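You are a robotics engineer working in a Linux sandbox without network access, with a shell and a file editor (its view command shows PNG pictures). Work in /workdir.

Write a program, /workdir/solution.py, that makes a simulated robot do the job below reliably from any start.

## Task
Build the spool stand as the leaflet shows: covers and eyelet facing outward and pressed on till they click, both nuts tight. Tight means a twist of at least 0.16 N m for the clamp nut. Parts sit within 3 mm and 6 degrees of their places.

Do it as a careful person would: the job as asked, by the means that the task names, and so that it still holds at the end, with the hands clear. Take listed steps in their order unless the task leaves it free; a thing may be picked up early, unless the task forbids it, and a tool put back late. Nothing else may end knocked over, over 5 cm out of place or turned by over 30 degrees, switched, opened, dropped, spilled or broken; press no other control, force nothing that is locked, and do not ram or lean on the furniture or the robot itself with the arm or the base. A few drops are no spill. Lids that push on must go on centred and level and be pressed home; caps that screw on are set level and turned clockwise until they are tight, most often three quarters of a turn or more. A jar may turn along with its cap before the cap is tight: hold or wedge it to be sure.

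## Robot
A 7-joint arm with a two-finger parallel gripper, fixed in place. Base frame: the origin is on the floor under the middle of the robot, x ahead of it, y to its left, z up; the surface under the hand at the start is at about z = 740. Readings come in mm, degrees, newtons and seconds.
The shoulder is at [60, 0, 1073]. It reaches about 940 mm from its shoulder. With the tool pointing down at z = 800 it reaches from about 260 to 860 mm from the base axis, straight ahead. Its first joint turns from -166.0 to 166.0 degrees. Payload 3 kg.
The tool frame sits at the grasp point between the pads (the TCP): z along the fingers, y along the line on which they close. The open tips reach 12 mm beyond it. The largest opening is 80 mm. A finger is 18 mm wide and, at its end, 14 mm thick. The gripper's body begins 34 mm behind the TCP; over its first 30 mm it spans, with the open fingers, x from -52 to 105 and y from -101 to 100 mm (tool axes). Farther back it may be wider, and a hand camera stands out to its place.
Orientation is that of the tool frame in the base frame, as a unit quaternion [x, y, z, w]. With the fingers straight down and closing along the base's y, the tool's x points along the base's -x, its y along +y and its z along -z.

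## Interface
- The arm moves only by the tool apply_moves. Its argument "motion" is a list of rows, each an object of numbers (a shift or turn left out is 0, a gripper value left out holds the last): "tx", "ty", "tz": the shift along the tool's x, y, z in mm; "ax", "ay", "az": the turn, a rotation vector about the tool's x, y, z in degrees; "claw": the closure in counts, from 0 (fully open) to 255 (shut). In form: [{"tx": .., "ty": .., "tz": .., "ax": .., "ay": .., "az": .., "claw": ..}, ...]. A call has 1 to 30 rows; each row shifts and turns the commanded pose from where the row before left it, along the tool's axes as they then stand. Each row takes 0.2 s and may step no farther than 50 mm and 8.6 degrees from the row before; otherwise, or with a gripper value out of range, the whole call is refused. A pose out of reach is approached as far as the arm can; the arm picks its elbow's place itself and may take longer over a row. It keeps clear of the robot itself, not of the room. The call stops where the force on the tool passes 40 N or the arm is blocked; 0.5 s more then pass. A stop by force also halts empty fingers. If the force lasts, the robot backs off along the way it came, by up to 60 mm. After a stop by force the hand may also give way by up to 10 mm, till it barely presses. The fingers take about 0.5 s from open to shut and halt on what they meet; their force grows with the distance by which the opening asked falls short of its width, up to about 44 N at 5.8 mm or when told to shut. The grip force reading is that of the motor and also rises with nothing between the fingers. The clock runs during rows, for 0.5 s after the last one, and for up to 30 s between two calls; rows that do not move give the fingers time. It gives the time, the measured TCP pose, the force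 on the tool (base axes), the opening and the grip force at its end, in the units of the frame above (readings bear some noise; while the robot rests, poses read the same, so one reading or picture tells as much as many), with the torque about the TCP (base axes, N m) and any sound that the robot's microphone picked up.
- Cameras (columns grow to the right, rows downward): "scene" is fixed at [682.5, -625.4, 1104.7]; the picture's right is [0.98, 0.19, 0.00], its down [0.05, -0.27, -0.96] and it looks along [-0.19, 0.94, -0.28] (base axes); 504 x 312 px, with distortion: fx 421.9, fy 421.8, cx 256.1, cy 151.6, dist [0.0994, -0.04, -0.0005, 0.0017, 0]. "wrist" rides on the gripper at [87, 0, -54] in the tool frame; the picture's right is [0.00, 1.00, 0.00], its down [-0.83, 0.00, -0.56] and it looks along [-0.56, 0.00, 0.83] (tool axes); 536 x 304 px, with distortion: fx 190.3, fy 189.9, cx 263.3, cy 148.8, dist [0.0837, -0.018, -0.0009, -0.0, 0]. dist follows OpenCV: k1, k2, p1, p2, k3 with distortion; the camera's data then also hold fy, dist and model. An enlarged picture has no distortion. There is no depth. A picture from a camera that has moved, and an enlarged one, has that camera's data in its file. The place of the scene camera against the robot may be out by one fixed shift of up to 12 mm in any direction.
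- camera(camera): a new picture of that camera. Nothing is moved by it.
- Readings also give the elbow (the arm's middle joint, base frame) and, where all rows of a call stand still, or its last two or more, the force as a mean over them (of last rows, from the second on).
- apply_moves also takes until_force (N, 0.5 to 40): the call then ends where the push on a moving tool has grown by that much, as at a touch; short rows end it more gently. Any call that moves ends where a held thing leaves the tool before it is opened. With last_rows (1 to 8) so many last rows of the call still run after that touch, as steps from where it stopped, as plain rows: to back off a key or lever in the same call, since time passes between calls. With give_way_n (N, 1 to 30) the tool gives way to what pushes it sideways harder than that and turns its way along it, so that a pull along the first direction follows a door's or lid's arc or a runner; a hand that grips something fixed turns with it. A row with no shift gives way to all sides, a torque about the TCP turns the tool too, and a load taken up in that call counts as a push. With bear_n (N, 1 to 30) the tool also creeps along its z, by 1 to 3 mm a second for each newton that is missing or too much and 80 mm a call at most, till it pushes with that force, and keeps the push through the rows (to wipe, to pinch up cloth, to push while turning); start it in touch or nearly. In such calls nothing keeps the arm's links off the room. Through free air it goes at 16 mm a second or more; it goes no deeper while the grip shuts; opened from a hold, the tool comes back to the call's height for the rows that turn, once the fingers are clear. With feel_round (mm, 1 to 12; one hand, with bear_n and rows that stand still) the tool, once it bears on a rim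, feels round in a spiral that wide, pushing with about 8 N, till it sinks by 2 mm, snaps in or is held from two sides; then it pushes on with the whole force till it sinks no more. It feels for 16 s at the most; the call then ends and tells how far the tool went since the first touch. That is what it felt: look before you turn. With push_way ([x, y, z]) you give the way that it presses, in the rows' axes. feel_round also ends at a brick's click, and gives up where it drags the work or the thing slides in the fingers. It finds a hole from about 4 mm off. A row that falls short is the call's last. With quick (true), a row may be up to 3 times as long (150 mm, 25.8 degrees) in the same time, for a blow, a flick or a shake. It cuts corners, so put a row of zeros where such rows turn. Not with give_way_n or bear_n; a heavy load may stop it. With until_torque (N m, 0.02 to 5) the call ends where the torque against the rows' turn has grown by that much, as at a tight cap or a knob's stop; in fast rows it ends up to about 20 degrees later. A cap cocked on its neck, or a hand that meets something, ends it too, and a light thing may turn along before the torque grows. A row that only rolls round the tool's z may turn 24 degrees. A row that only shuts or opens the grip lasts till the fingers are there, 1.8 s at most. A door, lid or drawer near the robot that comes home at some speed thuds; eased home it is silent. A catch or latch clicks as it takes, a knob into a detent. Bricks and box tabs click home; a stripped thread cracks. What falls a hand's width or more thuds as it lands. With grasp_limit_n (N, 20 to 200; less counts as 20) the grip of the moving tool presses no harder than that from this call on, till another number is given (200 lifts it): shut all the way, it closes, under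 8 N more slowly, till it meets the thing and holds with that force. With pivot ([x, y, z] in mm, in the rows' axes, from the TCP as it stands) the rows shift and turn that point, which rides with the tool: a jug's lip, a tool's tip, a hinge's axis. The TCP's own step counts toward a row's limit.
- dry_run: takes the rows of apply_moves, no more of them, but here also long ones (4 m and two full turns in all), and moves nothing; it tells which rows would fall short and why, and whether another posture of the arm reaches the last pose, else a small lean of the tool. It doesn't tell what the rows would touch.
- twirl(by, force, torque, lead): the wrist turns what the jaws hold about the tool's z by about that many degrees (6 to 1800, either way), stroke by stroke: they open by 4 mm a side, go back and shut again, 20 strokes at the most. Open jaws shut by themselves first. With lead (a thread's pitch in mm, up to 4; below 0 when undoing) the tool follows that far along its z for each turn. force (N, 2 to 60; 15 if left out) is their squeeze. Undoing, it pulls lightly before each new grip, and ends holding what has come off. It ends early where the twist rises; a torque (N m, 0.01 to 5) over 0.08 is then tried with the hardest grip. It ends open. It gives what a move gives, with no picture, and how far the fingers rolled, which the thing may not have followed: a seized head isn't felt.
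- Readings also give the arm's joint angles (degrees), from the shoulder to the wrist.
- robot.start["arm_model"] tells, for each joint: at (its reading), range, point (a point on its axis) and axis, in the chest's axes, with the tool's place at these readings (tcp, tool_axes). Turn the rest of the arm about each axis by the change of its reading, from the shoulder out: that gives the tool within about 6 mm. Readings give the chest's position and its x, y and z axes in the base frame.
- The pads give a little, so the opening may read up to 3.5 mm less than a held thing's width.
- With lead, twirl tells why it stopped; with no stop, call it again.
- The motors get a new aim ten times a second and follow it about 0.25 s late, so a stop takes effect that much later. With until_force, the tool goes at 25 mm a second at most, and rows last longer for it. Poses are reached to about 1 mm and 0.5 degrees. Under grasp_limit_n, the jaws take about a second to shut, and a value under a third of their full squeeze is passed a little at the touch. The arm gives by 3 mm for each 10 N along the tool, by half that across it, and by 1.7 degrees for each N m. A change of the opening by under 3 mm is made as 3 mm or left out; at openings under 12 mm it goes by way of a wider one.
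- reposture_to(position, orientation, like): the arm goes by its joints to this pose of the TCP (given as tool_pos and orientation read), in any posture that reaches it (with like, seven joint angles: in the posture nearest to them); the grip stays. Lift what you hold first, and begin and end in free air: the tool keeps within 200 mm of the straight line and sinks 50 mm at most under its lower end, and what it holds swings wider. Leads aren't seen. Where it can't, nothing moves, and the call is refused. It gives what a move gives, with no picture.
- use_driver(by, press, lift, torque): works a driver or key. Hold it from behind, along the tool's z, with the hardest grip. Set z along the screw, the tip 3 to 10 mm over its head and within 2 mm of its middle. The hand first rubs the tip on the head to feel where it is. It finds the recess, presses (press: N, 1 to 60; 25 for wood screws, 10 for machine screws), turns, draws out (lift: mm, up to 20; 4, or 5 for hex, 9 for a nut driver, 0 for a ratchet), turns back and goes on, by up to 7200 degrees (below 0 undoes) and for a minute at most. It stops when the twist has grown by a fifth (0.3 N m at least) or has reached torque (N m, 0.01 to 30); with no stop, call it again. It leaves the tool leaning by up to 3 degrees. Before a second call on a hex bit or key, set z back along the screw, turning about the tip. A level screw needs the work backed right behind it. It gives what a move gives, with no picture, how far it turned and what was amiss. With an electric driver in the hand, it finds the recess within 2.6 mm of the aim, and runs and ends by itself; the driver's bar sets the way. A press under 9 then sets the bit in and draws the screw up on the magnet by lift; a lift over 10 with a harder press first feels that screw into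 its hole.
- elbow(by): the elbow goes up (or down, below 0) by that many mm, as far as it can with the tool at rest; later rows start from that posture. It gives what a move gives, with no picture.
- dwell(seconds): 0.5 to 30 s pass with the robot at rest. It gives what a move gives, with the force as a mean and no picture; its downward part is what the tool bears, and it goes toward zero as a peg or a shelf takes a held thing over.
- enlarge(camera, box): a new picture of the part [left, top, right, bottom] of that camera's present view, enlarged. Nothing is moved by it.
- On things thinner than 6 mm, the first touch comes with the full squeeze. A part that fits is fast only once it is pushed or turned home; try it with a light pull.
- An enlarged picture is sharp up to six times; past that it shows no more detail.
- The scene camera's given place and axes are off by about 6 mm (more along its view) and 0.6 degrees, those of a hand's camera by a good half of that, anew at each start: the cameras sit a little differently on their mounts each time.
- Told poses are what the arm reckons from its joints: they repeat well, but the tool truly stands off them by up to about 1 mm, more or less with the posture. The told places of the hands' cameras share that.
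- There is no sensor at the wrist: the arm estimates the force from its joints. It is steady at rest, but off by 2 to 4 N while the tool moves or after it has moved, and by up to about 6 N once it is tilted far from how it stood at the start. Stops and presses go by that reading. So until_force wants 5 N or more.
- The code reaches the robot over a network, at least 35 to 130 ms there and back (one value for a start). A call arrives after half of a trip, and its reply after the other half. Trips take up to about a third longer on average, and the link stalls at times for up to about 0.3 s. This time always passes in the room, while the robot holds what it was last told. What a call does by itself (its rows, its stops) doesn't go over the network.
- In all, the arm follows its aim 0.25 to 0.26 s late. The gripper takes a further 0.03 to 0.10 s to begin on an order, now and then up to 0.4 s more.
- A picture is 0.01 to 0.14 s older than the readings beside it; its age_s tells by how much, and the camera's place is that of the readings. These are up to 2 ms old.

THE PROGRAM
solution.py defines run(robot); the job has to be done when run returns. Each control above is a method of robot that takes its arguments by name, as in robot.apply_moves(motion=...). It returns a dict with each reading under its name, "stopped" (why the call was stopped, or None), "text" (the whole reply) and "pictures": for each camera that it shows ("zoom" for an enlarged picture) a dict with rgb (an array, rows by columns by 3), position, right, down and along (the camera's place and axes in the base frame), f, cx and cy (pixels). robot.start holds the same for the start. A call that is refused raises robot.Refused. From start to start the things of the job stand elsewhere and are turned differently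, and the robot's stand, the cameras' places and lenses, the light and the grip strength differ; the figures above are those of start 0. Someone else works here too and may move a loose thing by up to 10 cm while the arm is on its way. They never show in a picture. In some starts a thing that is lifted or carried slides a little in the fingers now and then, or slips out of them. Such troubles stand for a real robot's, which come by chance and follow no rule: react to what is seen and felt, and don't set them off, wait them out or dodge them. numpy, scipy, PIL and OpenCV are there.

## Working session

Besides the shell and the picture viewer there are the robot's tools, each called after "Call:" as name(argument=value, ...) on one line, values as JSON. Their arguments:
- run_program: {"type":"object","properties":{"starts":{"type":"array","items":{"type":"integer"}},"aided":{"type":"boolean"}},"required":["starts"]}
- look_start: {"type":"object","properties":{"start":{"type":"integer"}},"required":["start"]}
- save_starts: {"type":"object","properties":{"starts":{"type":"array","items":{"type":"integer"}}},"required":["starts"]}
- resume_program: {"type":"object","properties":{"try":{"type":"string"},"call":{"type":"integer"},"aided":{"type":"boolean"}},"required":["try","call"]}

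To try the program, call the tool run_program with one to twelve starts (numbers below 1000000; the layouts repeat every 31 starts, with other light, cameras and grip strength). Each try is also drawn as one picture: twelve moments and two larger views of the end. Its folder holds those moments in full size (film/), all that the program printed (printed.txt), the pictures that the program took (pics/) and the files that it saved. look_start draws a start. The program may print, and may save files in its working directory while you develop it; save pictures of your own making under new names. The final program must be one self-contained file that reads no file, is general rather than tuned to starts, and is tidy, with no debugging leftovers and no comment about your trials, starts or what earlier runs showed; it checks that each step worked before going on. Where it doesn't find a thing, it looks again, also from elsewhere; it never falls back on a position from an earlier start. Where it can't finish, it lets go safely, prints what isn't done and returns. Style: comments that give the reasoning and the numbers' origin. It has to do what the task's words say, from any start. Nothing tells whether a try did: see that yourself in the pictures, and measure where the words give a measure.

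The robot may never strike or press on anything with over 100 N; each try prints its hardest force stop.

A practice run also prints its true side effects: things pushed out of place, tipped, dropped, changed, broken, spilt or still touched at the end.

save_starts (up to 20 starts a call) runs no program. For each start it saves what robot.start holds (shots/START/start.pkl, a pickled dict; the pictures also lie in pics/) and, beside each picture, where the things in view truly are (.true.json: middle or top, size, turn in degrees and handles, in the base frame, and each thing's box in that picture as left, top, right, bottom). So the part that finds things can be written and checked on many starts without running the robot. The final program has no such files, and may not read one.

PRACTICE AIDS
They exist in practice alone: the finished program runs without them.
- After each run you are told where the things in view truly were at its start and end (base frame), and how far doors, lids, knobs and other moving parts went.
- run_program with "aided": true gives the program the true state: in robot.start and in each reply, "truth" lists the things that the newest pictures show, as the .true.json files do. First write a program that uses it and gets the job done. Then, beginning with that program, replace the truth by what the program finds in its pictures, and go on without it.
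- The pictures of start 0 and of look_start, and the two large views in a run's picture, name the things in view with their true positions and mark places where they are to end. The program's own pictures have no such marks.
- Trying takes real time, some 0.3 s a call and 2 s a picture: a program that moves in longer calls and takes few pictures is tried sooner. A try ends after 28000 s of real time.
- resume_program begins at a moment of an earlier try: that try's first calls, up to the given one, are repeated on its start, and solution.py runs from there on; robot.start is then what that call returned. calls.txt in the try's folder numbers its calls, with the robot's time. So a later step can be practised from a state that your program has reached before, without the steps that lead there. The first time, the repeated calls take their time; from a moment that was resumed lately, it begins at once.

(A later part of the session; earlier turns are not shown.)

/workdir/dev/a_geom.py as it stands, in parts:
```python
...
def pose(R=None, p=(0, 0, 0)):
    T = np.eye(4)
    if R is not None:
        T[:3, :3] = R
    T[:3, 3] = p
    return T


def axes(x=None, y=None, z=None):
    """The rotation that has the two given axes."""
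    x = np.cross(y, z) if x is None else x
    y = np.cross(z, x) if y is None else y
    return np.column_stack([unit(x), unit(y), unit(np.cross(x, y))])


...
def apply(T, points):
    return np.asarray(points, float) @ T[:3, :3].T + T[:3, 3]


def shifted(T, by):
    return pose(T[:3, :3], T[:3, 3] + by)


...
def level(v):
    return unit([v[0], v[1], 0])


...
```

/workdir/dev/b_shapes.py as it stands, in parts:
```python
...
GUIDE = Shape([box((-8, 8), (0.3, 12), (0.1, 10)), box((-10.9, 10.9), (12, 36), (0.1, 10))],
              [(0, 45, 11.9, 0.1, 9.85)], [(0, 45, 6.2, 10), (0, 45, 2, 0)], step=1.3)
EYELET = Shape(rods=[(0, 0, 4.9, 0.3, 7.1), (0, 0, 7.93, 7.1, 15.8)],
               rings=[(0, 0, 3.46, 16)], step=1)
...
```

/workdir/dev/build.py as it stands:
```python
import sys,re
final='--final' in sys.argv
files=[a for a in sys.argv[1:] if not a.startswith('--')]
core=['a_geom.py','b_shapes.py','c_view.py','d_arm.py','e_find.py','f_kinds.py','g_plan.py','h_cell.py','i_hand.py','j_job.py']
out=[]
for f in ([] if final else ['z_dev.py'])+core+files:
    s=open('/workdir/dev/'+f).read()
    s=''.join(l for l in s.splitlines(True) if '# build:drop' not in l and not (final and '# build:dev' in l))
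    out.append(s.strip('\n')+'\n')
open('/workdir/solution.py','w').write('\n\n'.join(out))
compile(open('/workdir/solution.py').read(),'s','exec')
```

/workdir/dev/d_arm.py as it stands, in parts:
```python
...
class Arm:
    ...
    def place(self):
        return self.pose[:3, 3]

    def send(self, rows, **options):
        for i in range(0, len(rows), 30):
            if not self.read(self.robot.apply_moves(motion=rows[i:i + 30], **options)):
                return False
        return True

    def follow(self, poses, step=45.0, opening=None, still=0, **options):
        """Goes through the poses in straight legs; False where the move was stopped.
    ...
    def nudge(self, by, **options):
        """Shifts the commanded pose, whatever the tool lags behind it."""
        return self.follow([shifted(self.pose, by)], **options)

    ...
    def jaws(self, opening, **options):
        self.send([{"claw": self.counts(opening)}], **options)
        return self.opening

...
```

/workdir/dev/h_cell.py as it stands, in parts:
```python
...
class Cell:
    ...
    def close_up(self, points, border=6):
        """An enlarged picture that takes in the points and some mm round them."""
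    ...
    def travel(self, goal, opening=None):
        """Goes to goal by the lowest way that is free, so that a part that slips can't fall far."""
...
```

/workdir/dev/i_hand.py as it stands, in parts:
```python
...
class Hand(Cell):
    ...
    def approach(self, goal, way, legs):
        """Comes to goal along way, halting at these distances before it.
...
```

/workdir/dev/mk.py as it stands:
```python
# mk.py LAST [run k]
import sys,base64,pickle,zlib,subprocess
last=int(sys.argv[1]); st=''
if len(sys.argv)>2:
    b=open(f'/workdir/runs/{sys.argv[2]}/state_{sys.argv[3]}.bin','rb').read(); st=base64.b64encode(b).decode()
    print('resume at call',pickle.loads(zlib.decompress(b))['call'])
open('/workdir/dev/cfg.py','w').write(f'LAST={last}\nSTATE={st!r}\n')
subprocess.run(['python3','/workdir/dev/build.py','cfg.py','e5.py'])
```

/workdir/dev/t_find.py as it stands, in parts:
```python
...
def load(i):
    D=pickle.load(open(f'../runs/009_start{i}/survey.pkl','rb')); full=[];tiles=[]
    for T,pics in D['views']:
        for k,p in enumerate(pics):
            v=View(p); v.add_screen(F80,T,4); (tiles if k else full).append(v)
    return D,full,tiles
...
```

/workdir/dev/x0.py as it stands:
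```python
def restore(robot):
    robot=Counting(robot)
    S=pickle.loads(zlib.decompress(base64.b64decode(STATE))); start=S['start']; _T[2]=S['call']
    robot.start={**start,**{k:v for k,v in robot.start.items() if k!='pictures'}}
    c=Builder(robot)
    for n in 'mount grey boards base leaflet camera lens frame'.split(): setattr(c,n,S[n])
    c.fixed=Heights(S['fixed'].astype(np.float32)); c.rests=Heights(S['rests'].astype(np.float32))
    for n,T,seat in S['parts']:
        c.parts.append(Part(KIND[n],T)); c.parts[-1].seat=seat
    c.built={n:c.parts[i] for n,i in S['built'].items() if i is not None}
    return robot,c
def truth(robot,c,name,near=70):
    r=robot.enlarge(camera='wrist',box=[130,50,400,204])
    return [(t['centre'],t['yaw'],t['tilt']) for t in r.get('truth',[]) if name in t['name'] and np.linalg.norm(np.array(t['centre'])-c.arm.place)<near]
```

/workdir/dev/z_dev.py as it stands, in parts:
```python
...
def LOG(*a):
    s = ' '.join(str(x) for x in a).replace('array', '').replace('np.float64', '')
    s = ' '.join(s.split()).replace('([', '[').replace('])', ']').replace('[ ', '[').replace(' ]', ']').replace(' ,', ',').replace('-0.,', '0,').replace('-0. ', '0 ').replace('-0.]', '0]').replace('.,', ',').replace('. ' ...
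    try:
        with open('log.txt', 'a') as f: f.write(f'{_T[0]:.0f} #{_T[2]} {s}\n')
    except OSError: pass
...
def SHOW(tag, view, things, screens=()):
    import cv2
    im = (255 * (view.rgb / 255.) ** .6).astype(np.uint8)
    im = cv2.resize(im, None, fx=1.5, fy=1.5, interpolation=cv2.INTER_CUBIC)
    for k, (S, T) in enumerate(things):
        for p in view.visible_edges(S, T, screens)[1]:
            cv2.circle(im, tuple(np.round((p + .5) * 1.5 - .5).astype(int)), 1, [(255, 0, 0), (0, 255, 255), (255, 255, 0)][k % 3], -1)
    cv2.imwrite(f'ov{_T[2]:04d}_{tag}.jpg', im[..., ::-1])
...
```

View /workdir/pics/leaf.png

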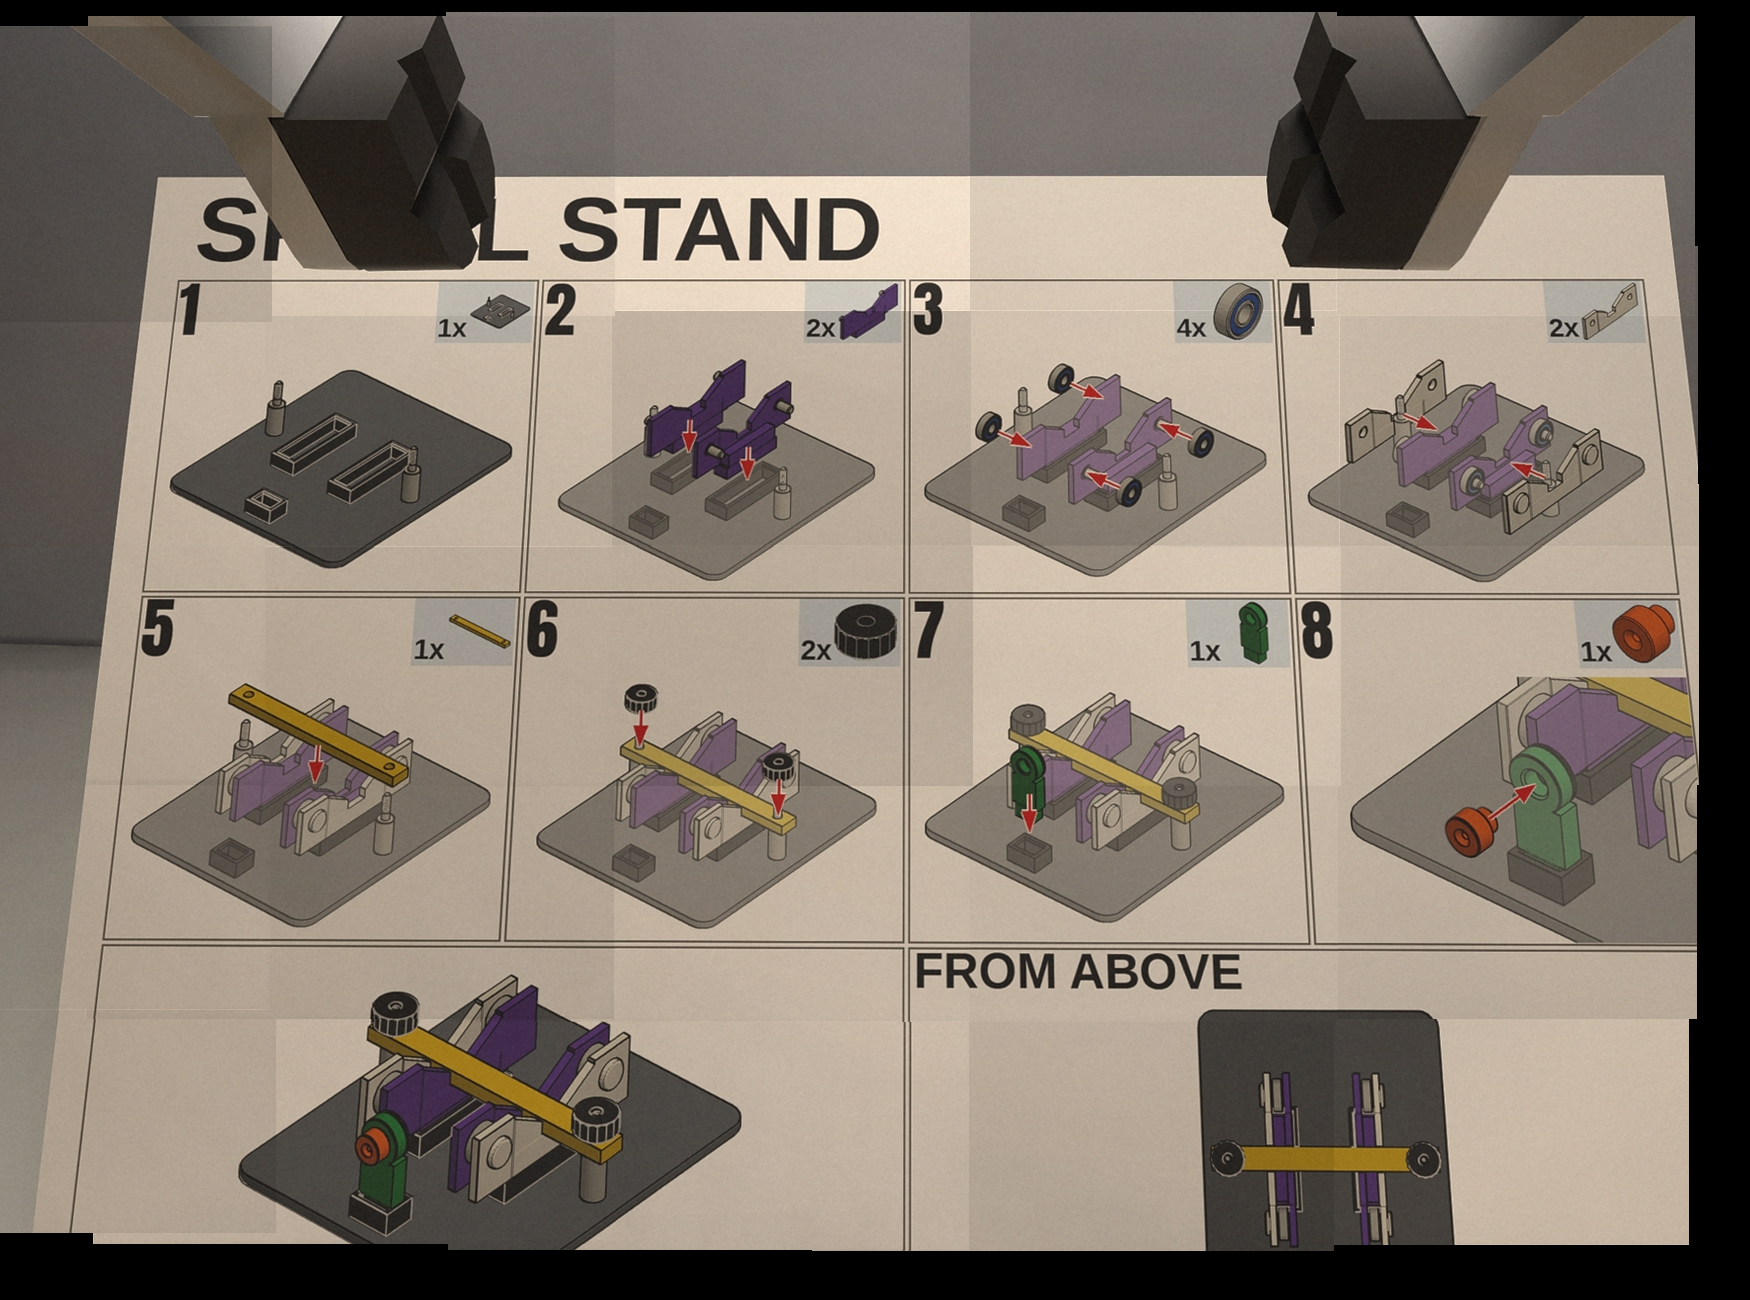

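```bash
cd /workdir; python3 mont.py 2 1 runs/022_start0/ov0918_inspect.jpg runs/022_start0/ov0919_host.jpg runs/022_start0/ov0939_inspect.jpg runs/022_start0/ov0946_host.jpg; cat mont.py; cat shots/0/pics/000_scene.true.json 2>/dev/null | python3 -c "import json,sys; d=json.load(sys.stdin); [print(t) for t in (d if isinstance(d,list) else d.get('things',d))]" | cut -c1-300
```

```text
import sys,glob
from PIL import Image, ImageDraw
def mont(fs,cols=3,out='/workdir/pics/a.png',scale=1):
    ims=[Image.open(f).convert('RGB') for f in fs]
    ims=[i.resize((int(i.width*scale),int(i.height*scale)),Image.LANCZOS) if scale!=1 else i for i in ims]
    w=max(i.width for i in ims);h=max(i.height for i in ims)
    W=Image.new('RGB',(w*cols,h*((len(ims)+cols-1)//cols)))
    for k,(i,f) in enumerate(zip(ims,fs)):
        ImageDraw.Draw(i).text((2,2),f.split('/')[-1][:-4],fill=(255,255,0))
        W.paste(i,((k%cols)*w,(k//cols)*h))
    W.save(out)
if __name__=='__main__':
    cols=int(sys.argv[1]); sc=float(sys.argv[2]); mont(sys.argv[3:],cols,scale=sc)
{'name': 'spool stand base', 'centre': [524.0, 289.0, 767.0], 'size': [170.0, 200.0, 54.0], 'yaw': -55.0, 'tilt': 0, 'foot_top_z': [740.0, 794.0], 'box': [213, 161, 318, 211]}
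{'name': 'roller rail', 'centre': [425.0, 604.0, 756.0], 'size': [114.0, 48.0, 18.0], 'yaw': 61.0, 'tilt': 7, 'foot_top_z': [740.0, 772.0], 'box': [231, 142, 264, 152]}
{'name': 'roller bearing', 'centre': [363.0, 364.0, 755.0], 'size': [22.0, 22.0, 7.0], 'yaw': -46.0, 'tilt': 0, 'foot_top_z': [752.0, 759.0], 'box': [203, 168, 211, 174]}
{'name': 'roller bearing', 'centre': [325.0, 404.0, 755.0], 'size': [22.0, 22.0, 7.0], 'yaw': -46.0, 'tilt': 0, 'foot_top_z': [752.0, 759.0], 'box': [193, 162, 202, 167]}
{'name': 'roller rail', 'centre': [833.0, 216.0, 754.0], 'size': [114.0, 48.0, 18.0], 'yaw': -130.0, 'tilt': 5, 'foot_top_z': [740.0, 769.0], 'box': [387, 202, 436, 224]}
{'name': 'roller bearing', 'centre': [598.0, 108.0, 755.0], 'size': [22.0, 22.0, 7.0], 'yaw': -38.0, 'tilt': 0, 'foot_top_z': [752.0, 759.0], 'box': [281, 218, 293, 227]}
{'name': 'roller bearing', 'centre': [642.0, 74.0, 755.0], 'size': [22.0, 22.0, 7.0], 'yaw': -38.0, 'tilt': 0, 'foot_top_z': [752.0, 759.0], 'box': [302, 228, 315, 238]}
{'name': 'clamp bar', 'centre': [631.0, 3.0, 758.0], 'size': [158.0, 16.0, 8.0], 'yaw': -38.0, 'tilt': 0, 'foot_top_z': [754.0, 762.0], 'box': [263, 230, 342, 275]}
{'name': 'filament guide', 'centre': [251.0, 391.0, 753.0], 'size': [24.0, 57.0, 10.0], 'yaw': 44.0, 'tilt': 0, 'foot_top_z': [748.0, 758.0], 'box': [163, 161, 177, 170]}
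{'name': 'rail cover', 'centre': [351.0, 477.0, 760.0], 'size': [114.0, 36.0, 8.0], 'yaw': -46.0, 'tilt': 0, 'foot_top_z': [756.0, 764.0], 'box': [201, 150, 231, 164]}
{'name': 'clamp nut', 'centre': [429.0, 408.0, 754.0], 'size': [24.0, 24.0, 13.0], 'yaw': -157.0, 'tilt': 0, 'foot_top_z': [748.0, 761.0], 'box': [232, 164, 241, 170]}
{'name': 'rail cover', 'centre': [712.0, 108.0, 760.0], 'size': [114.0, 36.0, 8.0], 'yaw': -38.0, 'tilt': 0, 'foot_top_z': [756.0, 764.0], 'box': [318, 212, 383, 242]}
{'name': 'clamp nut', 'centre': [770.0, 17.0, 754.0], 'size': [24.0, 24.0, 13.0], 'yaw': 28.0, 'tilt': 0, 'foot_top_z': [748.0, 761.0], 'box': [379, 250, 395, 263]}
{'name': 'guide eyelet', 'centre': [283.0, 343.0, 756.0], 'size': [16.0, 16.0, 16.0], 'yaw': 71.0, 'tilt': 0, 'foot_top_z': [748.0, 764.0], 'box': [171, 167, 178, 174]}
{'name': 'stand clamp board', 'centre': [700.0, 92.0, 748.0], 'size': [260.0, 300.0, 17.0], 'yaw': -38.0, 'tilt': 0, 'foot_top_z': [740.0, 757.0], 'box': [232, 194, 455, 310]}
```

View /workdir/pics/a.png

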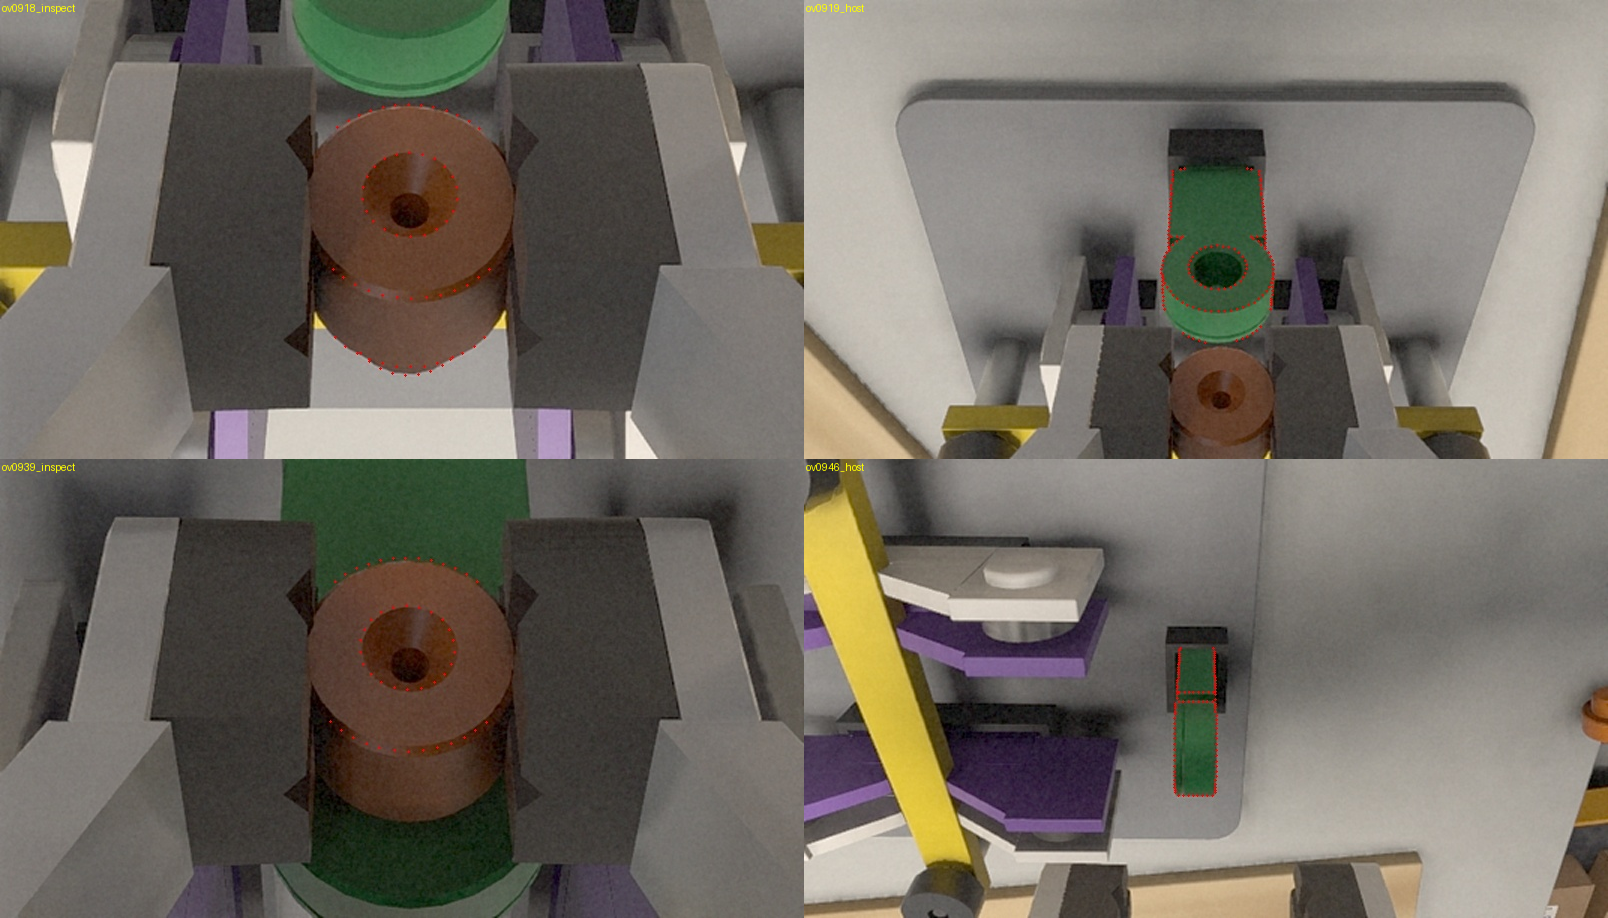

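```bash
cd /workdir; sed -n '925,960p' runs/022_start0/calls.txt | cut -c1-200; cat runs/022_start0/printed.txt | tail -20
```

```text
925 1732.6 s apply_moves
926 1734.0 s apply_moves
927 1735.4 s apply_moves
928 1736.8 s apply_moves
929 1738.3 s apply_moves
930 1739.7 s apply_moves
931 1741.1 s apply_moves
932 1742.5 s apply_moves
933 1743.9 s apply_moves
934 1745.3 s apply_moves
935 1746.7 s apply_moves
936 1748.1 s apply_moves
937 1749.5 s apply_moves
938 1751.0 s apply_moves
939 1751.0 s enlarge
940 1752.2 s apply_moves
941 1754.4 s apply_moves
942 1755.8 s apply_moves
943 1756.8 s apply_moves
944 1757.7 s apply_moves
945 1761.3 s apply_moves
946 1761.4 s enlarge
947 1764.4 s apply_moves
948 1765.6 s apply_moves
949 1766.7 s apply_moves
950 1768.0 s apply_moves
951 1769.0 s apply_moves
952 1770.0 s apply_moves
953 1772.2 s apply_moves
954 1773.0 s apply_moves
```

```bash
cd /workdir/dev; cat > x2.py <<'EOF'
def run(robot):
    robot,c=restore(robot); arm=c.arm
    def tr(tag):
        r=robot.enlarge(camera='wrist',box=[200,90,330,164+0])
        LOG(tag,arm.opening,arm.force,[(t['name'][-6:],t['centre'],t['yaw'],t['tilt']) for t in r.get('truth',[]) if 'guide' in t['name']])
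    way=-arm.pose[:3,0]; p0=arm.place.copy(); T0=arm.pose.copy()
    LOG('way',way)
    arm.nudge(0.5*way,still=3); zero=arm.force
    tr('start')
    for k in range(30):
        d=(arm.place-p0)@way; miss=p0-arm.place+d*way
        arm.nudge((1.2 if d<4 else 0.5)*way+0.3*miss,still=3)
        f=arm.force-zero; push=-f@way
        LOG(round((arm.place-p0)@way,2),miss.round(1),round(push,1),(f+push*way).round(1))
        if d>4: tr('  ')
        if push>1.3: break
    arm.jaws(arm.opening+4); tr('open4')
    arm.send([{'tz':0}]*5); tr('wait')
    arm.jaws(24); tr('open24')
    arm.follow([shifted(arm.pose,30*Z)],step=5,still=1); tr('up')
    H=c.built['guide'].pose
    T=pose(axes(y=level(H[:3,2]),z=-Z),apply(H,(0,48+35,9.4)))
    c.travel(T,40)
    v=c.close_up(apply(H,GUIDE.hull),10); tr('side')
    SHOW('side',v,[(GUIDE,H)])
EOF
python3 mk.py 13 022_start0 12; python3 build.py cfg.py x0.py x2.py
```

```text
resume at call 858
```

Call:
resume_program(try="022_start0", call=925, aided=true)

```text
start 0: the program ran to its end; ended at 1754 s after 22 calls; force stops 0; side effects: stand eyelet on the floor; picture: runs/023_start0/film.png
truly, at the start (base frame, mm): spool stand base middle [524.0, 289.0, 767.0], turned -55.0 degrees; roller rail middle [425.0, 604.0, 756.0], turned 61.0 degrees; roller bearing middle [363.0, 364.0, 755.0], turned -46.0 degrees; roller bearing middle [325.0, 404.0, 755.0], turned -46.0 degrees; roller rail middle [833.0, 216.0, 754.0], turned -130.0 degrees; roller bearing middle [598.0, 108.0, 755.0], turned -38.0 degrees; roller bearing middle [642.0, 74.0, 755.0], turned -38.0 degrees; clamp bar middle [631.0, 3.0, 758.0], turned -38.0 degrees; filament guide middle [251.0, 391.0, 753.0], turned 44.0 degrees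; rail cover middle [351.0, 477.0, 760.0], turned -46.0 degrees; clamp nut middle [429.0, 408.0, 754.0], turned -157.0 degrees; rail cover middle [712.0, 108.0, 760.0], turned -38.0 degrees; clamp nut middle [770.0, 17.0, 754.0], turned 28.0 degrees; guide eyelet middle [283.0, 343.0, 756.0], turned 71.0 degrees; stand clamp board middle [700.0, 92.0, 748.0], turned -38.0 degrees
truly, at the end (base frame, mm): spool stand base middle [522.0, 290.0, 767.0], turned -54.0 degrees; roller rail middle [504.0, 315.0, 772.0], turned -144.0 degrees; roller bearing middle [506.0, 238.0, 782.0], turned 36.0 degrees; roller rail middle [540.0, 264.0, 772.0], turned 36.0 degrees; roller bearing middle [575.0, 287.0, 782.0], turned -55.0 degrees; roller bearing middle [537.0, 340.0, 782.0], turned 36.0 degrees; clamp bar middle [521.0, 289.0, 778.0], turned -55.0 degrees; filament guide middle [455.0, 242.0, 777.0], turned -54.0 degrees; rail cover middle [499.0, 322.0, 778.0], turned -144.0 degrees; clamp nut middle [561.0, 234.0, 789.0], turned 27.0 degrees; rail cover middle [545.0, 257.0, 778.0], turned 36.0 degrees; clamp nut middle [482.0, 345.0, 789.0], turned 41.0 degrees; stand rail board middle [337.0, 463.0, 748.0], turned -46.0 degrees; stand clamp board middle [700.0, 92.0, 748.0], turned -38.0 degrees; spool stand leaflet middle [720.0, 512.0, 873.0], turned -41.0 degrees
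```

```bash
cd /workdir; cat runs/023_start0/log.txt | cut -c1-250; ls runs/023_start0/pics
```

```text
1733 #858 way [0.8103004 0.58398808 -0.04869486]
1734 #860 start 13.9 [-0.5 -0.3 -0.8] [(' guide' [455.0 242.0 777.0] -55.0 90) ('eyelet' [444.0 234.0 794.0] 127.0 88)]
1736 #861 1.09 [0 0 0] 0.4 [0.2 -0.3 0.1]
1737 #862 2.64 [-0.3 0.4 -0.1] 0.4 [0.4 -0.4 0.5]
1738 #863 3.33 [0 -0.1 0] 0.6 [0.1 -0.1 0.5]
1740 #864 4.64 [-0.2 0.2 -0.4] 0.9 [0.3 -0.4 0.7]
1741 #865 4.64 [0.1 -0.1 -0.1] 1.0 [0.3 -0.3 0.7]
1741 #866 13.9 [-1 -1.2 -0.1] [(' guide' [456.0 242.0 777.0] -54.0 87) ('eyelet' [447.0 236.0 794.0] 127.0 88)]
1743 #867 5.63 [0.1 -0.1 0] 1.3 [0.1 0 0.5]
1743 #868 13.9 [-1.5 -1.1 -0.2] [(' guide' [456.0 242.0 777.0] -54.0 87) ('eyelet' [448.0 236.0 794.0] 127.0 88)]
1744 #869 ! None {'heard': 'thud'} [-0.9 -0.6 -0.3]
1744 #870 open4 18.0 [-0.9 -0.6 -0.3] [(' guide' [455.0 242.0 777.0] -54.0 90) ('eyelet' [134.0 209.0 47.0] 55.0 71)]
1746 #871 ! None {'heard': 'thud'} [-0.9 -0.6 -0.3]
1746 #872 wait 18.0 [-0.9 -0.6 -0.3] [(' guide' [455.0 242.0 777.0] -54.0 90) ('eyelet' [-15.0 425.0 7.0] -80.0 90)]
1747 #874 open24 24.1 [-1 -0.6 -0.3] [(' guide' [455.0 242.0 777.0] -54.0 90) ('eyelet' [-15.0 425.0 7.0] -80.0 90)]
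1749 #876 up 24.1 [0.2 1.2 -0.7] [(' guide' [455.0 242.0 777.0] -54.0 90) ('eyelet' [-15.0 425.0 7.0] -80.0 90)]
1754 #880 side 40.1 [-1 -0.3 0.4] [(' guide' [455.0 242.0 777.0] -54.0 90) ('eyelet' [-15.0 425.0 7.0] -80.0 90)]
1001_zoom.json
1001_zoom.png
1003_zoom.json
1003_zoom.png
1005_zoom.json
1005_zoom.png
1007_zoom.json
1007_zoom.png
1009_zoom.json
1009_zoom.png
1011_zoom.json
1011_zoom.png
1014_zoom.json
1014_zoom.png
1015_zoom.json
1015_zoom.png
995_zoom.json
995_zoom.png
```

```bash
cd /workdir/dev; cat > x2.py <<'EOF'
def run(robot):
    robot,c=restore(robot); arm=c.arm
    way=-arm.pose[:3,0]; p0=arm.place.copy(); T0=arm.pose.copy()
    def tr():
        r=robot.enlarge(camera='wrist',box=[200,90,330,164+0])
        t={t['name'][-6:]:t for t in r.get('truth',[]) if 'guide' in t['name']}
        g,e=t.get(' guide'),t.get('eyelet')
        if not(g and e): return t
        return round((np.array(g['centre'])-e['centre'])@level(way),1),g['centre'],g['yaw'],g['tilt'],e['centre'],e['yaw'],e['tilt']
    arm.nudge(0.5*way,still=3); zero=arm.force
    def go(s):
        d=(arm.place-p0)@way; miss=p0-arm.place+d*way
        arm.nudge(s*way+0.3*miss,still=3)
        f=arm.force-zero; push=-f@way
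        LOG(round((arm.place-p0)@way,2),miss.round(1),round(push,1),(f+push*way).round(1),tr() if d>2 else '')
        return push
    for k in range(40):
        if go(1.0 if k<3 else 0.7)>7.5 or arm.clicks: break
    for k in range(40):
        go(-0.7)
        if (arm.place-p0)@way<3: break
EOF
python3 build.py cfg.py x0.py x2.py
```

```text
(no output)
```

Call:
resume_program(try="022_start0", call=925, aided=true)

```text
start 0: the program ran to its end; ended at 1801 s after 87 calls; force stops 0; side effects: stand eyelet is still touched; picture: runs/024_start0/film.png
truly, at the start (base frame, mm): spool stand base middle [524.0, 289.0, 767.0], turned -55.0 degrees; roller rail middle [425.0, 604.0, 756.0], turned 61.0 degrees; roller bearing middle [363.0, 364.0, 755.0], turned -46.0 degrees; roller bearing middle [325.0, 404.0, 755.0], turned -46.0 degrees; roller rail middle [833.0, 216.0, 754.0], turned -130.0 degrees; roller bearing middle [598.0, 108.0, 755.0], turned -38.0 degrees; roller bearing middle [642.0, 74.0, 755.0], turned -38.0 degrees; clamp bar middle [631.0, 3.0, 758.0], turned -38.0 degrees; filament guide middle [251.0, 391.0, 753.0], turned 44.0 degrees; rail cover middle [351.0, 477.0, 760.0], turned -46.0 degrees; clamp nut middle [429.0, 408.0, 754.0], turned -157.0 degrees; rail cover middle [712.0, 108.0, 760.0], turned -38.0 degrees; clamp nut middle [770.0, 17.0, 754.0], turned 28.0 degrees; guide eyelet middle [283.0, 343.0, 756.0], turned 71.0 degrees; stand clamp board middle [700.0, 92.0, 748.0], turned -38.0 degrees
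truly, at the end (base frame, mm): spool stand base middle [522.0, 290.0, 767.0], turned -54.0 degrees; roller rail middle [504.0, 315.0, 772.0], turned -144.0 degrees; roller bearing middle [469.0, 292.0, 782.0], turned 36.0 degrees; roller rail middle [540.0, 264.0, 772.0], turned 36.0 degrees; clamp bar middle [522.0, 289.0, 778.0], turned -55.0 degrees; filament guide middle [454.0, 241.0, 777.0], turned -54.0 degrees; rail cover middle [499.0, 322.0, 778.0], turned -144.0 degrees; clamp nut middle [561.0, 234.0, 789.0], turned 27.0 degrees; rail cover middle [545.0, 257.0, 778.0], turned 36.0 degrees; clamp nut middle [482.0, 345.0, 789.0], turned 41.0 degrees; guide eyelet middle [445.0, 235.0, 794.0], turned 127.0 degrees; stand rail board middle [337.0, 463.0, 748.0], turned -46.0 degrees; stand clamp board middle [700.0, 92.0, 748.0], turned -38.0 degrees; spool stand leaflet middle [720.0, 512.0, 873.0], turned -41.0 degrees
```

```bash
cd /workdir; cat runs/024_start0/log.txt | cut -c1-250
```

```text
1735 #860 1.18 [0 0 0] 0.3 [0 0 0.1]
1737 #861 2.5 [-0.3 0.5 0] 0.3 [0.2 -0.2 0.5]
1738 #863 2.5 [0 0 0] 0.2 [0.2 -0.2 0.5] ((12.2) [455.0 242.0 777.0] -55.0 90 [445.0 235.0 794.0] 127.0 88)
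1740 #865 3.47 [0 0 0] 0.1 [0.2 -0.2 0.6] ((11.4) [455.0 242.0 777.0] -55.0 89 [446.0 235.0 794.0] 127.0 88)
1741 #867 4.88 [-0.1 0.1 0] 0.1 [0.1 -0.1 0.3] ((10.8) [456.0 242.0 777.0] -54.0 87 [447.0 236.0 794.0] 127.0 88)
1743 #869 4.88 [0 0 -0.2] 0.1 [0.1 -0.2 0.3] ((10.8) [456.0 242.0 777.0] -54.0 88 [447.0 236.0 794.0] 127.0 88)
1744 #871 5.47 [0 0 -0.2] 0.2 [0.2 -0.2 0.3] ((8.6) [455.0 242.0 777.0] -54.0 90 [448.0 237.0 793.0] 127.0 88)
1746 #873 6.86 [-0.2 0.3 0.7] 0.3 [0.1 -0.1 0] ((7.2) [455.0 242.0 777.0] -54.0 88 [449.0 238.0 794.0] 127.0 88)
1747 #875 6.86 [0.1 -0.1 -0.1] 0.3 [0.1 -0.2 0] ((7.2) [455.0 242.0 777.0] -54.0 88 [449.0 238.0 794.0] 127.0 88)
1749 #877 7.84 [0.1 -0.1 -0.1] 0.8 [-0.4 0.5 -0.3] ((7.8) [456.0 243.0 777.0] -54.0 87 [450.0 238.0 794.0] 127.0 88)
1750 #879 8.34 [-0.1 0.2 -0.3] 0.7 [0 0 -0.4] ((7.2) [456.0 243.0 777.0] -54.0 86 [450.0 239.0 794.0] 127.0 88)
1752 #881 9.34 [0.4 -0.5 -0.3] 0.7 [-0.2 0.2 -0.2] ((6.4) [456.0 243.0 777.0] -55.0 86 [451.0 239.0 794.0] 127.0 88)
1754 #883 10.12 [0.2 -0.2 -0.1] 1.2 [-0.1 0.2 0.4] ((6.4) [456.0 243.0 777.0] -54.0 85 [451.0 239.0 794.0] 127.0 88)
1755 #885 10.72 [0 0 0.1] 1.7 [-0.3 0.5 0.9] ((6.4) [457.0 243.0 777.0] -54.0 84 [452.0 239.0 794.0] 127.0 88)
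1756 #887 11.39 [-0.4 0.6 -0.2] 2.6 [-0.1 0.2 1.8] ((5.6) [457.0 244.0 777.0] -54.0 83 [453.0 240.0 794.0] 127.0 88)
1758 #889 11.38 [0 -0.1 -0.2] 2.6 [0 0.2 1.8] ((5.6) [457.0 244.0 777.0] -54.0 83 [453.0 240.0 794.0] 127.0 88)
1760 #891 12.16 [0 -0.1 -0.3] 3.5 [0.1 0.1 3.5] ((5.0) [457.0 244.0 777.0] -54.0 82 [453.0 241.0 794.0] 127.0 88)
1761 #893 12.75 [0.1 -0.1 -0.3] 4.2 [-0.2 0.6 4.4] ((5.0) [458.0 244.0 777.0] -54.0 81 [454.0 241.0 794.0] 127.0 88)
1763 #895 13.14 [-0.3 0.3 -0.4] 4.5 [0.1 0.2 4.4] ((5.0) [458.0 244.0 777.0] -54.0 81 [454.0 241.0 794.0] 127.0 88)
1764 #897 14.07 [-0.2 0.2 -0.5] 5.3 [0.1 0.2 4.8] ((3.6) [458.0 244.0 777.0] -55.0 80 [455.0 242.0 794.0] 127.0 87)
1766 #899 14.19 [0.1 -0.2 -0.6] 5.7 [0.5 0 7] ((3.6) [458.0 244.0 777.0] -55.0 80 [455.0 242.0 794.0] 127.0 88)
1767 #901 14.6 [0.2 -0.3 -0.4] 6.8 [0.1 0.5 8.2] ((4.2) [458.0 245.0 777.0] -55.0 79 [455.0 242.0 794.0] 127.0 87)
1769 #903 14.96 [0 -0.1 -0.3] 7.8 [0.1 0.6 8.5] ((4.2) [459.0 245.0 777.0] -54.0 78 [456.0 242.0 794.0] 127.0 87)
1770 #905 14.96 [0 -0.1 -0.3] 7.7 [0.1 0.6 8.5] ((4.2) [459.0 245.0 777.0] -54.0 78 [456.0 242.0 794.0] 127.0 87)
1772 #907 14.51 [0 -0.1 -0.4] 6.0 [-0.3 1.1 7.6] ((4.4) [459.0 244.0 777.0] -55.0 79 [455.0 242.0 794.0] 127.0 87)
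1773 #909 13.82 [-0.1 0.2 -0.3] 5.0 [0.4 0 7.5] ((4.4) [458.0 244.0 777.0] -55.0 80 [454.0 242.0 794.0] 127.0 87)
1775 #911 13.66 [0.3 -0.4 -0.3] 4.9 [-0.2 0.8 7.6] ((4.2) [458.0 244.0 777.0] -55.0 80 [455.0 241.0 794.0] 127.0 87)
1776 #913 12.89 [0.1 -0.1 -0.3] 3.7 [-0.1 0.7 7.2] ((5.0) [458.0 244.0 777.0] -54.0 81 [454.0 241.0 794.0] 127.0 88)
1778 #915 12.34 [0 -0.1 -0.1] 3.0 [-0.1 0.7 7.1] ((5.8) [458.0 244.0 777.0] -54.0 82 [453.0 241.0 794.0] 127.0 88)
1779 #917 12.0 [0 0 0] 2.5 [-0.1 0.7 6.9] ((5.0) [457.0 243.0 777.0] -54.0 83 [453.0 240.0 794.0] 127.0 88)
1781 #919 11.73 [-0.1 0.1 0.1] 2.2 [-0.1 0.8 6.8] ((5.0) [457.0 243.0 777.0] -54.0 83 [453.0 240.0 794.0] 127.0 88)
1782 #921 10.54 [-0.1 0.1 0.1] 1.4 [0.2 0.3 6.6] ((5.8) [457.0 243.0 777.0] -55.0 85 [452.0 240.0 793.0] 127.0 88)
1784 #923 9.77 [-0.2 0.3 0.5] 0.2 [0.2 0.1 4.4] ((6.4) [456.0 243.0 777.0] -54.0 86 [451.0 239.0 793.0] 127.0 88)
1785 #925 9.77 [0 0 0.3] 0.3 [0.1 0.2 4.4] ((6.4) [456.0 243.0 777.0] -54.0 86 [451.0 239.0 793.0] 127.0 88)
1787 #927 9.27 [0 0 0.3] -0.4 [0.2 0.1 4] ((6.4) [456.0 243.0 777.0] -55.0 87 [451.0 239.0 793.0] 127.0 88)
1788 #929 8.3 [0.1 -0.1 0.8] -0.3 [0.4 -0.2 4.1] ((6.4) [455.0 243.0 777.0] -55.0 88 [450.0 239.0 793.0] 127.0 88)
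1790 #931 7.19 [0.2 -0.3 0.8] -0.4 [0.3 -0.2 1.4] ((7.2) [455.0 242.0 777.0] -55.0 90 [449.0 238.0 793.0] 127.0 88)
1792 #933 7.13 [0.1 -0.1 0.8] -0.4 [0.3 -0.3 1.4] ((7.2) [455.0 242.0 777.0] -54.0 90 [449.0 238.0 793.0] 127.0 88)
1793 #935 6.06 [0.1 0 0.9] -0.4 [0.3 -0.3 0.9] ((8.6) [455.0 242.0 777.0] -54.0 90 [448.0 237.0 793.0] 127.0 88)
1795 #937 5.8 [0.3 -0.4 0.9] -0.5 [0 0 0.7] ((9.2) [455.0 242.0 777.0] -54.0 89 [448.0 236.0 794.0] 127.0 88)
1796 #939 4.68 [-0.2 0.3 0] -0.3 [0.2 -0.3 0.7] ((10.0) [455.0 242.0 777.0] -54.0 90 [447.0 236.0 794.0] 127.0 88)
1798 #941 3.69 [0 0 0.2] -0.3 [0.3 -0.4 0.9] ((10.0) [454.0 242.0 777.0] -54.0 91 [446.0 236.0 794.0] 127.0 88)
1799 #943 3.69 [0.2 -0.2 0.1] -0.4 [0.4 -0.4 0.8] ((10.0) [454.0 242.0 777.0] -54.0 91 [446.0 236.0 794.0] 127.0 88)
1801 #945 2.73 [0.2 -0.2 0.1] -0.4 [0 0.1 0.9] ((10.8) [454.0 241.0 777.0] -54.0 93 [445.0 235.0 794.0] 127.0 88)
```

```bash
cd /workdir/dev; cat > x2.py <<'EOF'
def run(robot):
    robot,c=restore(robot); arm=c.arm
    way=-arm.pose[:3,0]; p0=arm.place.copy(); T0=arm.pose.copy()
    def tr():
        r=robot.enlarge(camera='wrist',box=[200,90,330,164+0])
        t={t['name'][-6:]:t for t in r.get('truth',[]) if 'guide' in t['name']}
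        g,e=t.get(' guide'),t.get('eyelet')
        if not(g and e): return t
        return round((np.array(g['centre'])-e['centre'])@level(way),1),g['centre'],g['yaw'],g['tilt'],e['centre'],e['yaw'],e['tilt']
    arm.nudge(0.5*way,still=3); zero=arm.force
    def go(s):
        d=(arm.place-p0)@way; miss=p0-arm.place+d*way
        arm.nudge(s*way+0.3*miss,still=3)
        f=arm.force-zero; push=-f@way
        LOG(round((arm.place-p0)@way,2),miss.round(1),round(push,1),(f+push*way).round(1),tr() if d>5 else '')
        return push
    for k in range(40):
        go(1.0 if k<5 else 0.6)
        if (arm.place-p0)@way>8.3: break
    arm.jaws(arm.opening+4); LOG('open',arm.force-zero,tr())
    for k in range(3):
        arm.send([{'tz':0}]*10); LOG('wait',tr())
    arm.jaws(24); LOG(tr())
    arm.follow([shifted(arm.pose,30*Z)],step=5,still=1); LOG('up',tr())
    H=c.built['guide'].pose
    T=pose(axes(y=level(H[:3,2]),z=-Z),apply(H,(0,48+35,9.4)))
    c.travel(T,40)
    v=c.close_up(apply(H,GUIDE.hull),10); LOG('side',tr())
    SHOW('side',v,[(GUIDE,H)])
    robot.dwell(seconds=30); LOG('30s',tr())
    v=c.close_up(apply(H,GUIDE.hull),10)
    SHOW('side',v,[(GUIDE,H)])
EOF
python3 build.py cfg.py x0.py x2.py
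```

```text
(no output)
```

Call:
resume_program(try="022_start0", call=925, aided=true)

```text
start 0: the program ran to its end; ended at 1798 s after 36 calls; force stops 0; side effects: none; picture: runs/025_start0/film.png
truly, at the start (base frame, mm): spool stand base middle [524.0, 289.0, 767.0], turned -55.0 degrees; roller rail middle [425.0, 604.0, 756.0], turned 61.0 degrees; roller bearing middle [363.0, 364.0, 755.0], turned -46.0 degrees; roller bearing middle [325.0, 404.0, 755.0], turned -46.0 degrees; roller rail middle [833.0, 216.0, 754.0], turned -130.0 degrees; roller bearing middle [598.0, 108.0, 755.0], turned -38.0 degrees; roller bearing middle [642.0, 74.0, 755.0], turned -38.0 degrees; clamp bar middle [631.0, 3.0, 758.0], turned -38.0 degrees; filament guide middle [251.0, 391.0, 753.0], turned 44.0 degrees; rail cover middle [351.0, 477.0, 760.0], turned -46.0 degrees; clamp nut middle [429.0, 408.0, 754.0], turned -157.0 degrees; rail cover middle [712.0, 108.0, 760.0], turned -38.0 degrees; clamp nut middle [770.0, 17.0, 754.0], turned 28.0 degrees; guide eyelet middle [283.0, 343.0, 756.0], turned 71.0 degrees; stand clamp board middle [700.0, 92.0, 748.0], turned -38.0 degrees
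truly, at the end (base frame, mm): spool stand base middle [522.0, 290.0, 767.0], turned -54.0 degrees; roller rail middle [504.0, 315.0, 772.0], turned -144.0 degrees; roller bearing middle [506.0, 238.0, 782.0], turned 36.0 degrees; roller rail middle [540.0, 264.0, 772.0], turned 36.0 degrees; roller bearing middle [575.0, 287.0, 782.0], turned -55.0 degrees; roller bearing middle [537.0, 341.0, 782.0], turned 36.0 degrees; clamp bar middle [521.0, 289.0, 778.0], turned -55.0 degrees; filament guide middle [455.0, 242.0, 777.0], turned -54.0 degrees; rail cover middle [498.0, 322.0, 778.0], turned -144.0 degrees; clamp nut middle [561.0, 234.0, 789.0], turned 27.0 degrees; rail cover middle [545.0, 257.0, 778.0], turned 36.0 degrees; clamp nut middle [482.0, 345.0, 789.0], turned 41.0 degrees; guide eyelet middle [448.0, 237.0, 793.0], turned 125.0 degrees; stand rail board middle [337.0, 463.0, 748.0], turned -46.0 degrees; stand clamp board middle [700.0, 92.0, 748.0], turned -38.0 degrees; spool stand leaflet middle [720.0, 512.0, 873.0], turned -41.0 degrees
```

```bash
cd /workdir; cat runs/025_start0/log.txt | cut -c1-250; python3 mont.py 2 1 runs/025_start0/ov*
```

```text
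1735 #860 1.18 [0 0 0] 0.2 [0.1 -0.1 0.1]
1737 #861 2.5 [-0.3 0.5 0] 0.3 [0.2 -0.2 0.5]
1738 #862 2.5 [0 0 0] 0.2 [0.2 -0.2 0.5]
1740 #863 4.31 [0 0 0] 0.2 [0.4 -0.5 0.6]
1741 #864 4.86 [0.2 -0.3 -0.2] 0.1 [0.3 -0.4 0.2]
1742 #865 5.76 [-0.1 0.1 0.6] 0.4 [0.3 -0.4 0.1]
1744 #867 6.33 [-0.2 0.4 0.4] 0.4 [0.3 -0.4 0] ((8.6) [455.0 242.0 777.0] -55.0 89 [448.0 237.0 794.0] 127.0 88)
1745 #869 7.19 [0.2 -0.3 0.2] 0.6 [0 0 0.1] ((7.2) [455.0 242.0 777.0] -54.0 89 [449.0 238.0 794.0] 127.0 88)
1747 #871 7.19 [0 0 0.4] 0.6 [0.1 -0.1 0.1] ((7.2) [455.0 242.0 777.0] -54.0 89 [449.0 238.0 794.0] 127.0 88)
1748 #873 8.17 [0 0 0.4] 0.5 [-0.2 0.3 -0.4] ((7.2) [456.0 242.0 778.0] -54.0 87 [450.0 238.0 795.0] 127.0 88)
1750 #875 8.42 [-0.2 0.2 -0.9] 0.2 [0.3 -0.4 0] ((6.4) [455.0 243.0 777.0] -54.0 88 [450.0 239.0 794.0] 127.0 88)
1751 #877 open [0.2 -0.6 0.2] ((8.6) [455.0 242.0 777.0] -55.0 90 [448.0 237.0 793.0] 125.0 90)
1754 #879 wait ((8.6) [455.0 242.0 777.0] -55.0 90 [448.0 237.0 793.0] 125.0 90)
1757 #881 wait ((8.6) [455.0 242.0 777.0] -55.0 90 [448.0 237.0 793.0] 125.0 90)
1760 #883 wait ((8.6) [455.0 242.0 777.0] -55.0 90 [448.0 237.0 793.0] 125.0 90)
1760 #885 ((8.6) [455.0 242.0 777.0] -54.0 90 [448.0 237.0 793.0] 125.0 90)
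1762 #887 up ((8.6) [455.0 242.0 777.0] -54.0 90 [448.0 237.0 793.0] 125.0 90)
1767 #891 side ((8.6) [455.0 242.0 777.0] -54.0 90 [448.0 237.0 793.0] 125.0 90)
1767 #893 30s ((8.6) [455.0 242.0 777.0] -54.0 90 [448.0 237.0 793.0] 125.0 90)
```

View /workdir/pics/a.png

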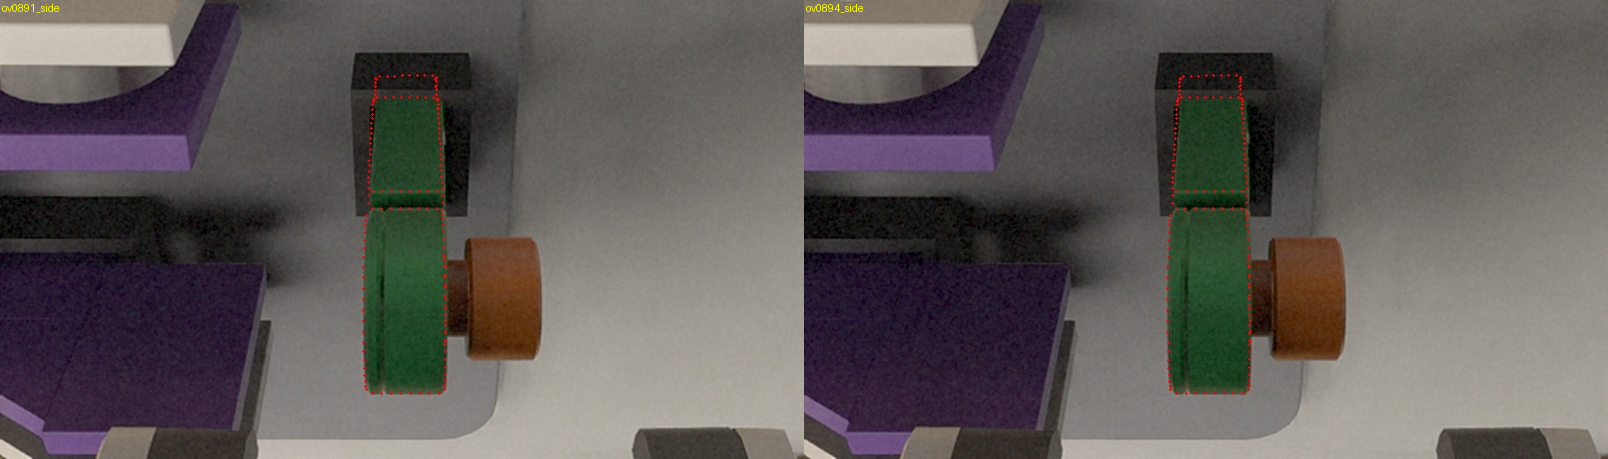

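```bash
cd /workdir/dev; cat > x2.py <<'EOF'
def run(robot):
    robot,c=restore(robot); arm=c.arm
    def tr():
        r=robot.enlarge(camera='wrist',box=[130,50,400,204])
        t={t['name'][-6:]:t for t in r.get('truth',[]) if 'guide' in t['name']}
        return [(g['centre'],g['yaw'],g['tilt']) for g in t.values()]
    H=c.built['guide'].pose
    T=pose(axes(y=level(H[:3,2]),z=-Z),apply(H,(0,48,9.0)))
    arm.jaws(32)
    c.approach(T,-Z,(10,0))
    for o in (28,25,22,19,16,0):
        arm.jaws(o); LOG(o,arm.opening,arm.reply['grasp_force'],arm.force,tr())
    arm.jaws(23); LOG(tr()); arm.jaws(32); LOG(tr())
    arm.follow([shifted(arm.pose,32*Z)],step=5,still=1)
    v=c.close_up(apply(H,GUIDE.hull),10); LOG('side',tr())
    SHOW('side',v,[(GUIDE,H),(EYELET,H@pose(p=(0,45,2.9)))])
    r=robot.enlarge(camera='wrist',box=[0,0,536,304]); LOG(r['truth'])
EOF
python3 build.py cfg.py x0.py x2.py; tail -8 ../runs/025_start0/calls.txt
```

```text
954 1762.6 s enlarge
955 1763.5 s apply_moves
956 1767.1 s apply_moves
957 1767.2 s enlarge
958 1767.3 s enlarge
959 1797.9 s dwell
960 1798.0 s enlarge
961 1798.1 s enlarge
```

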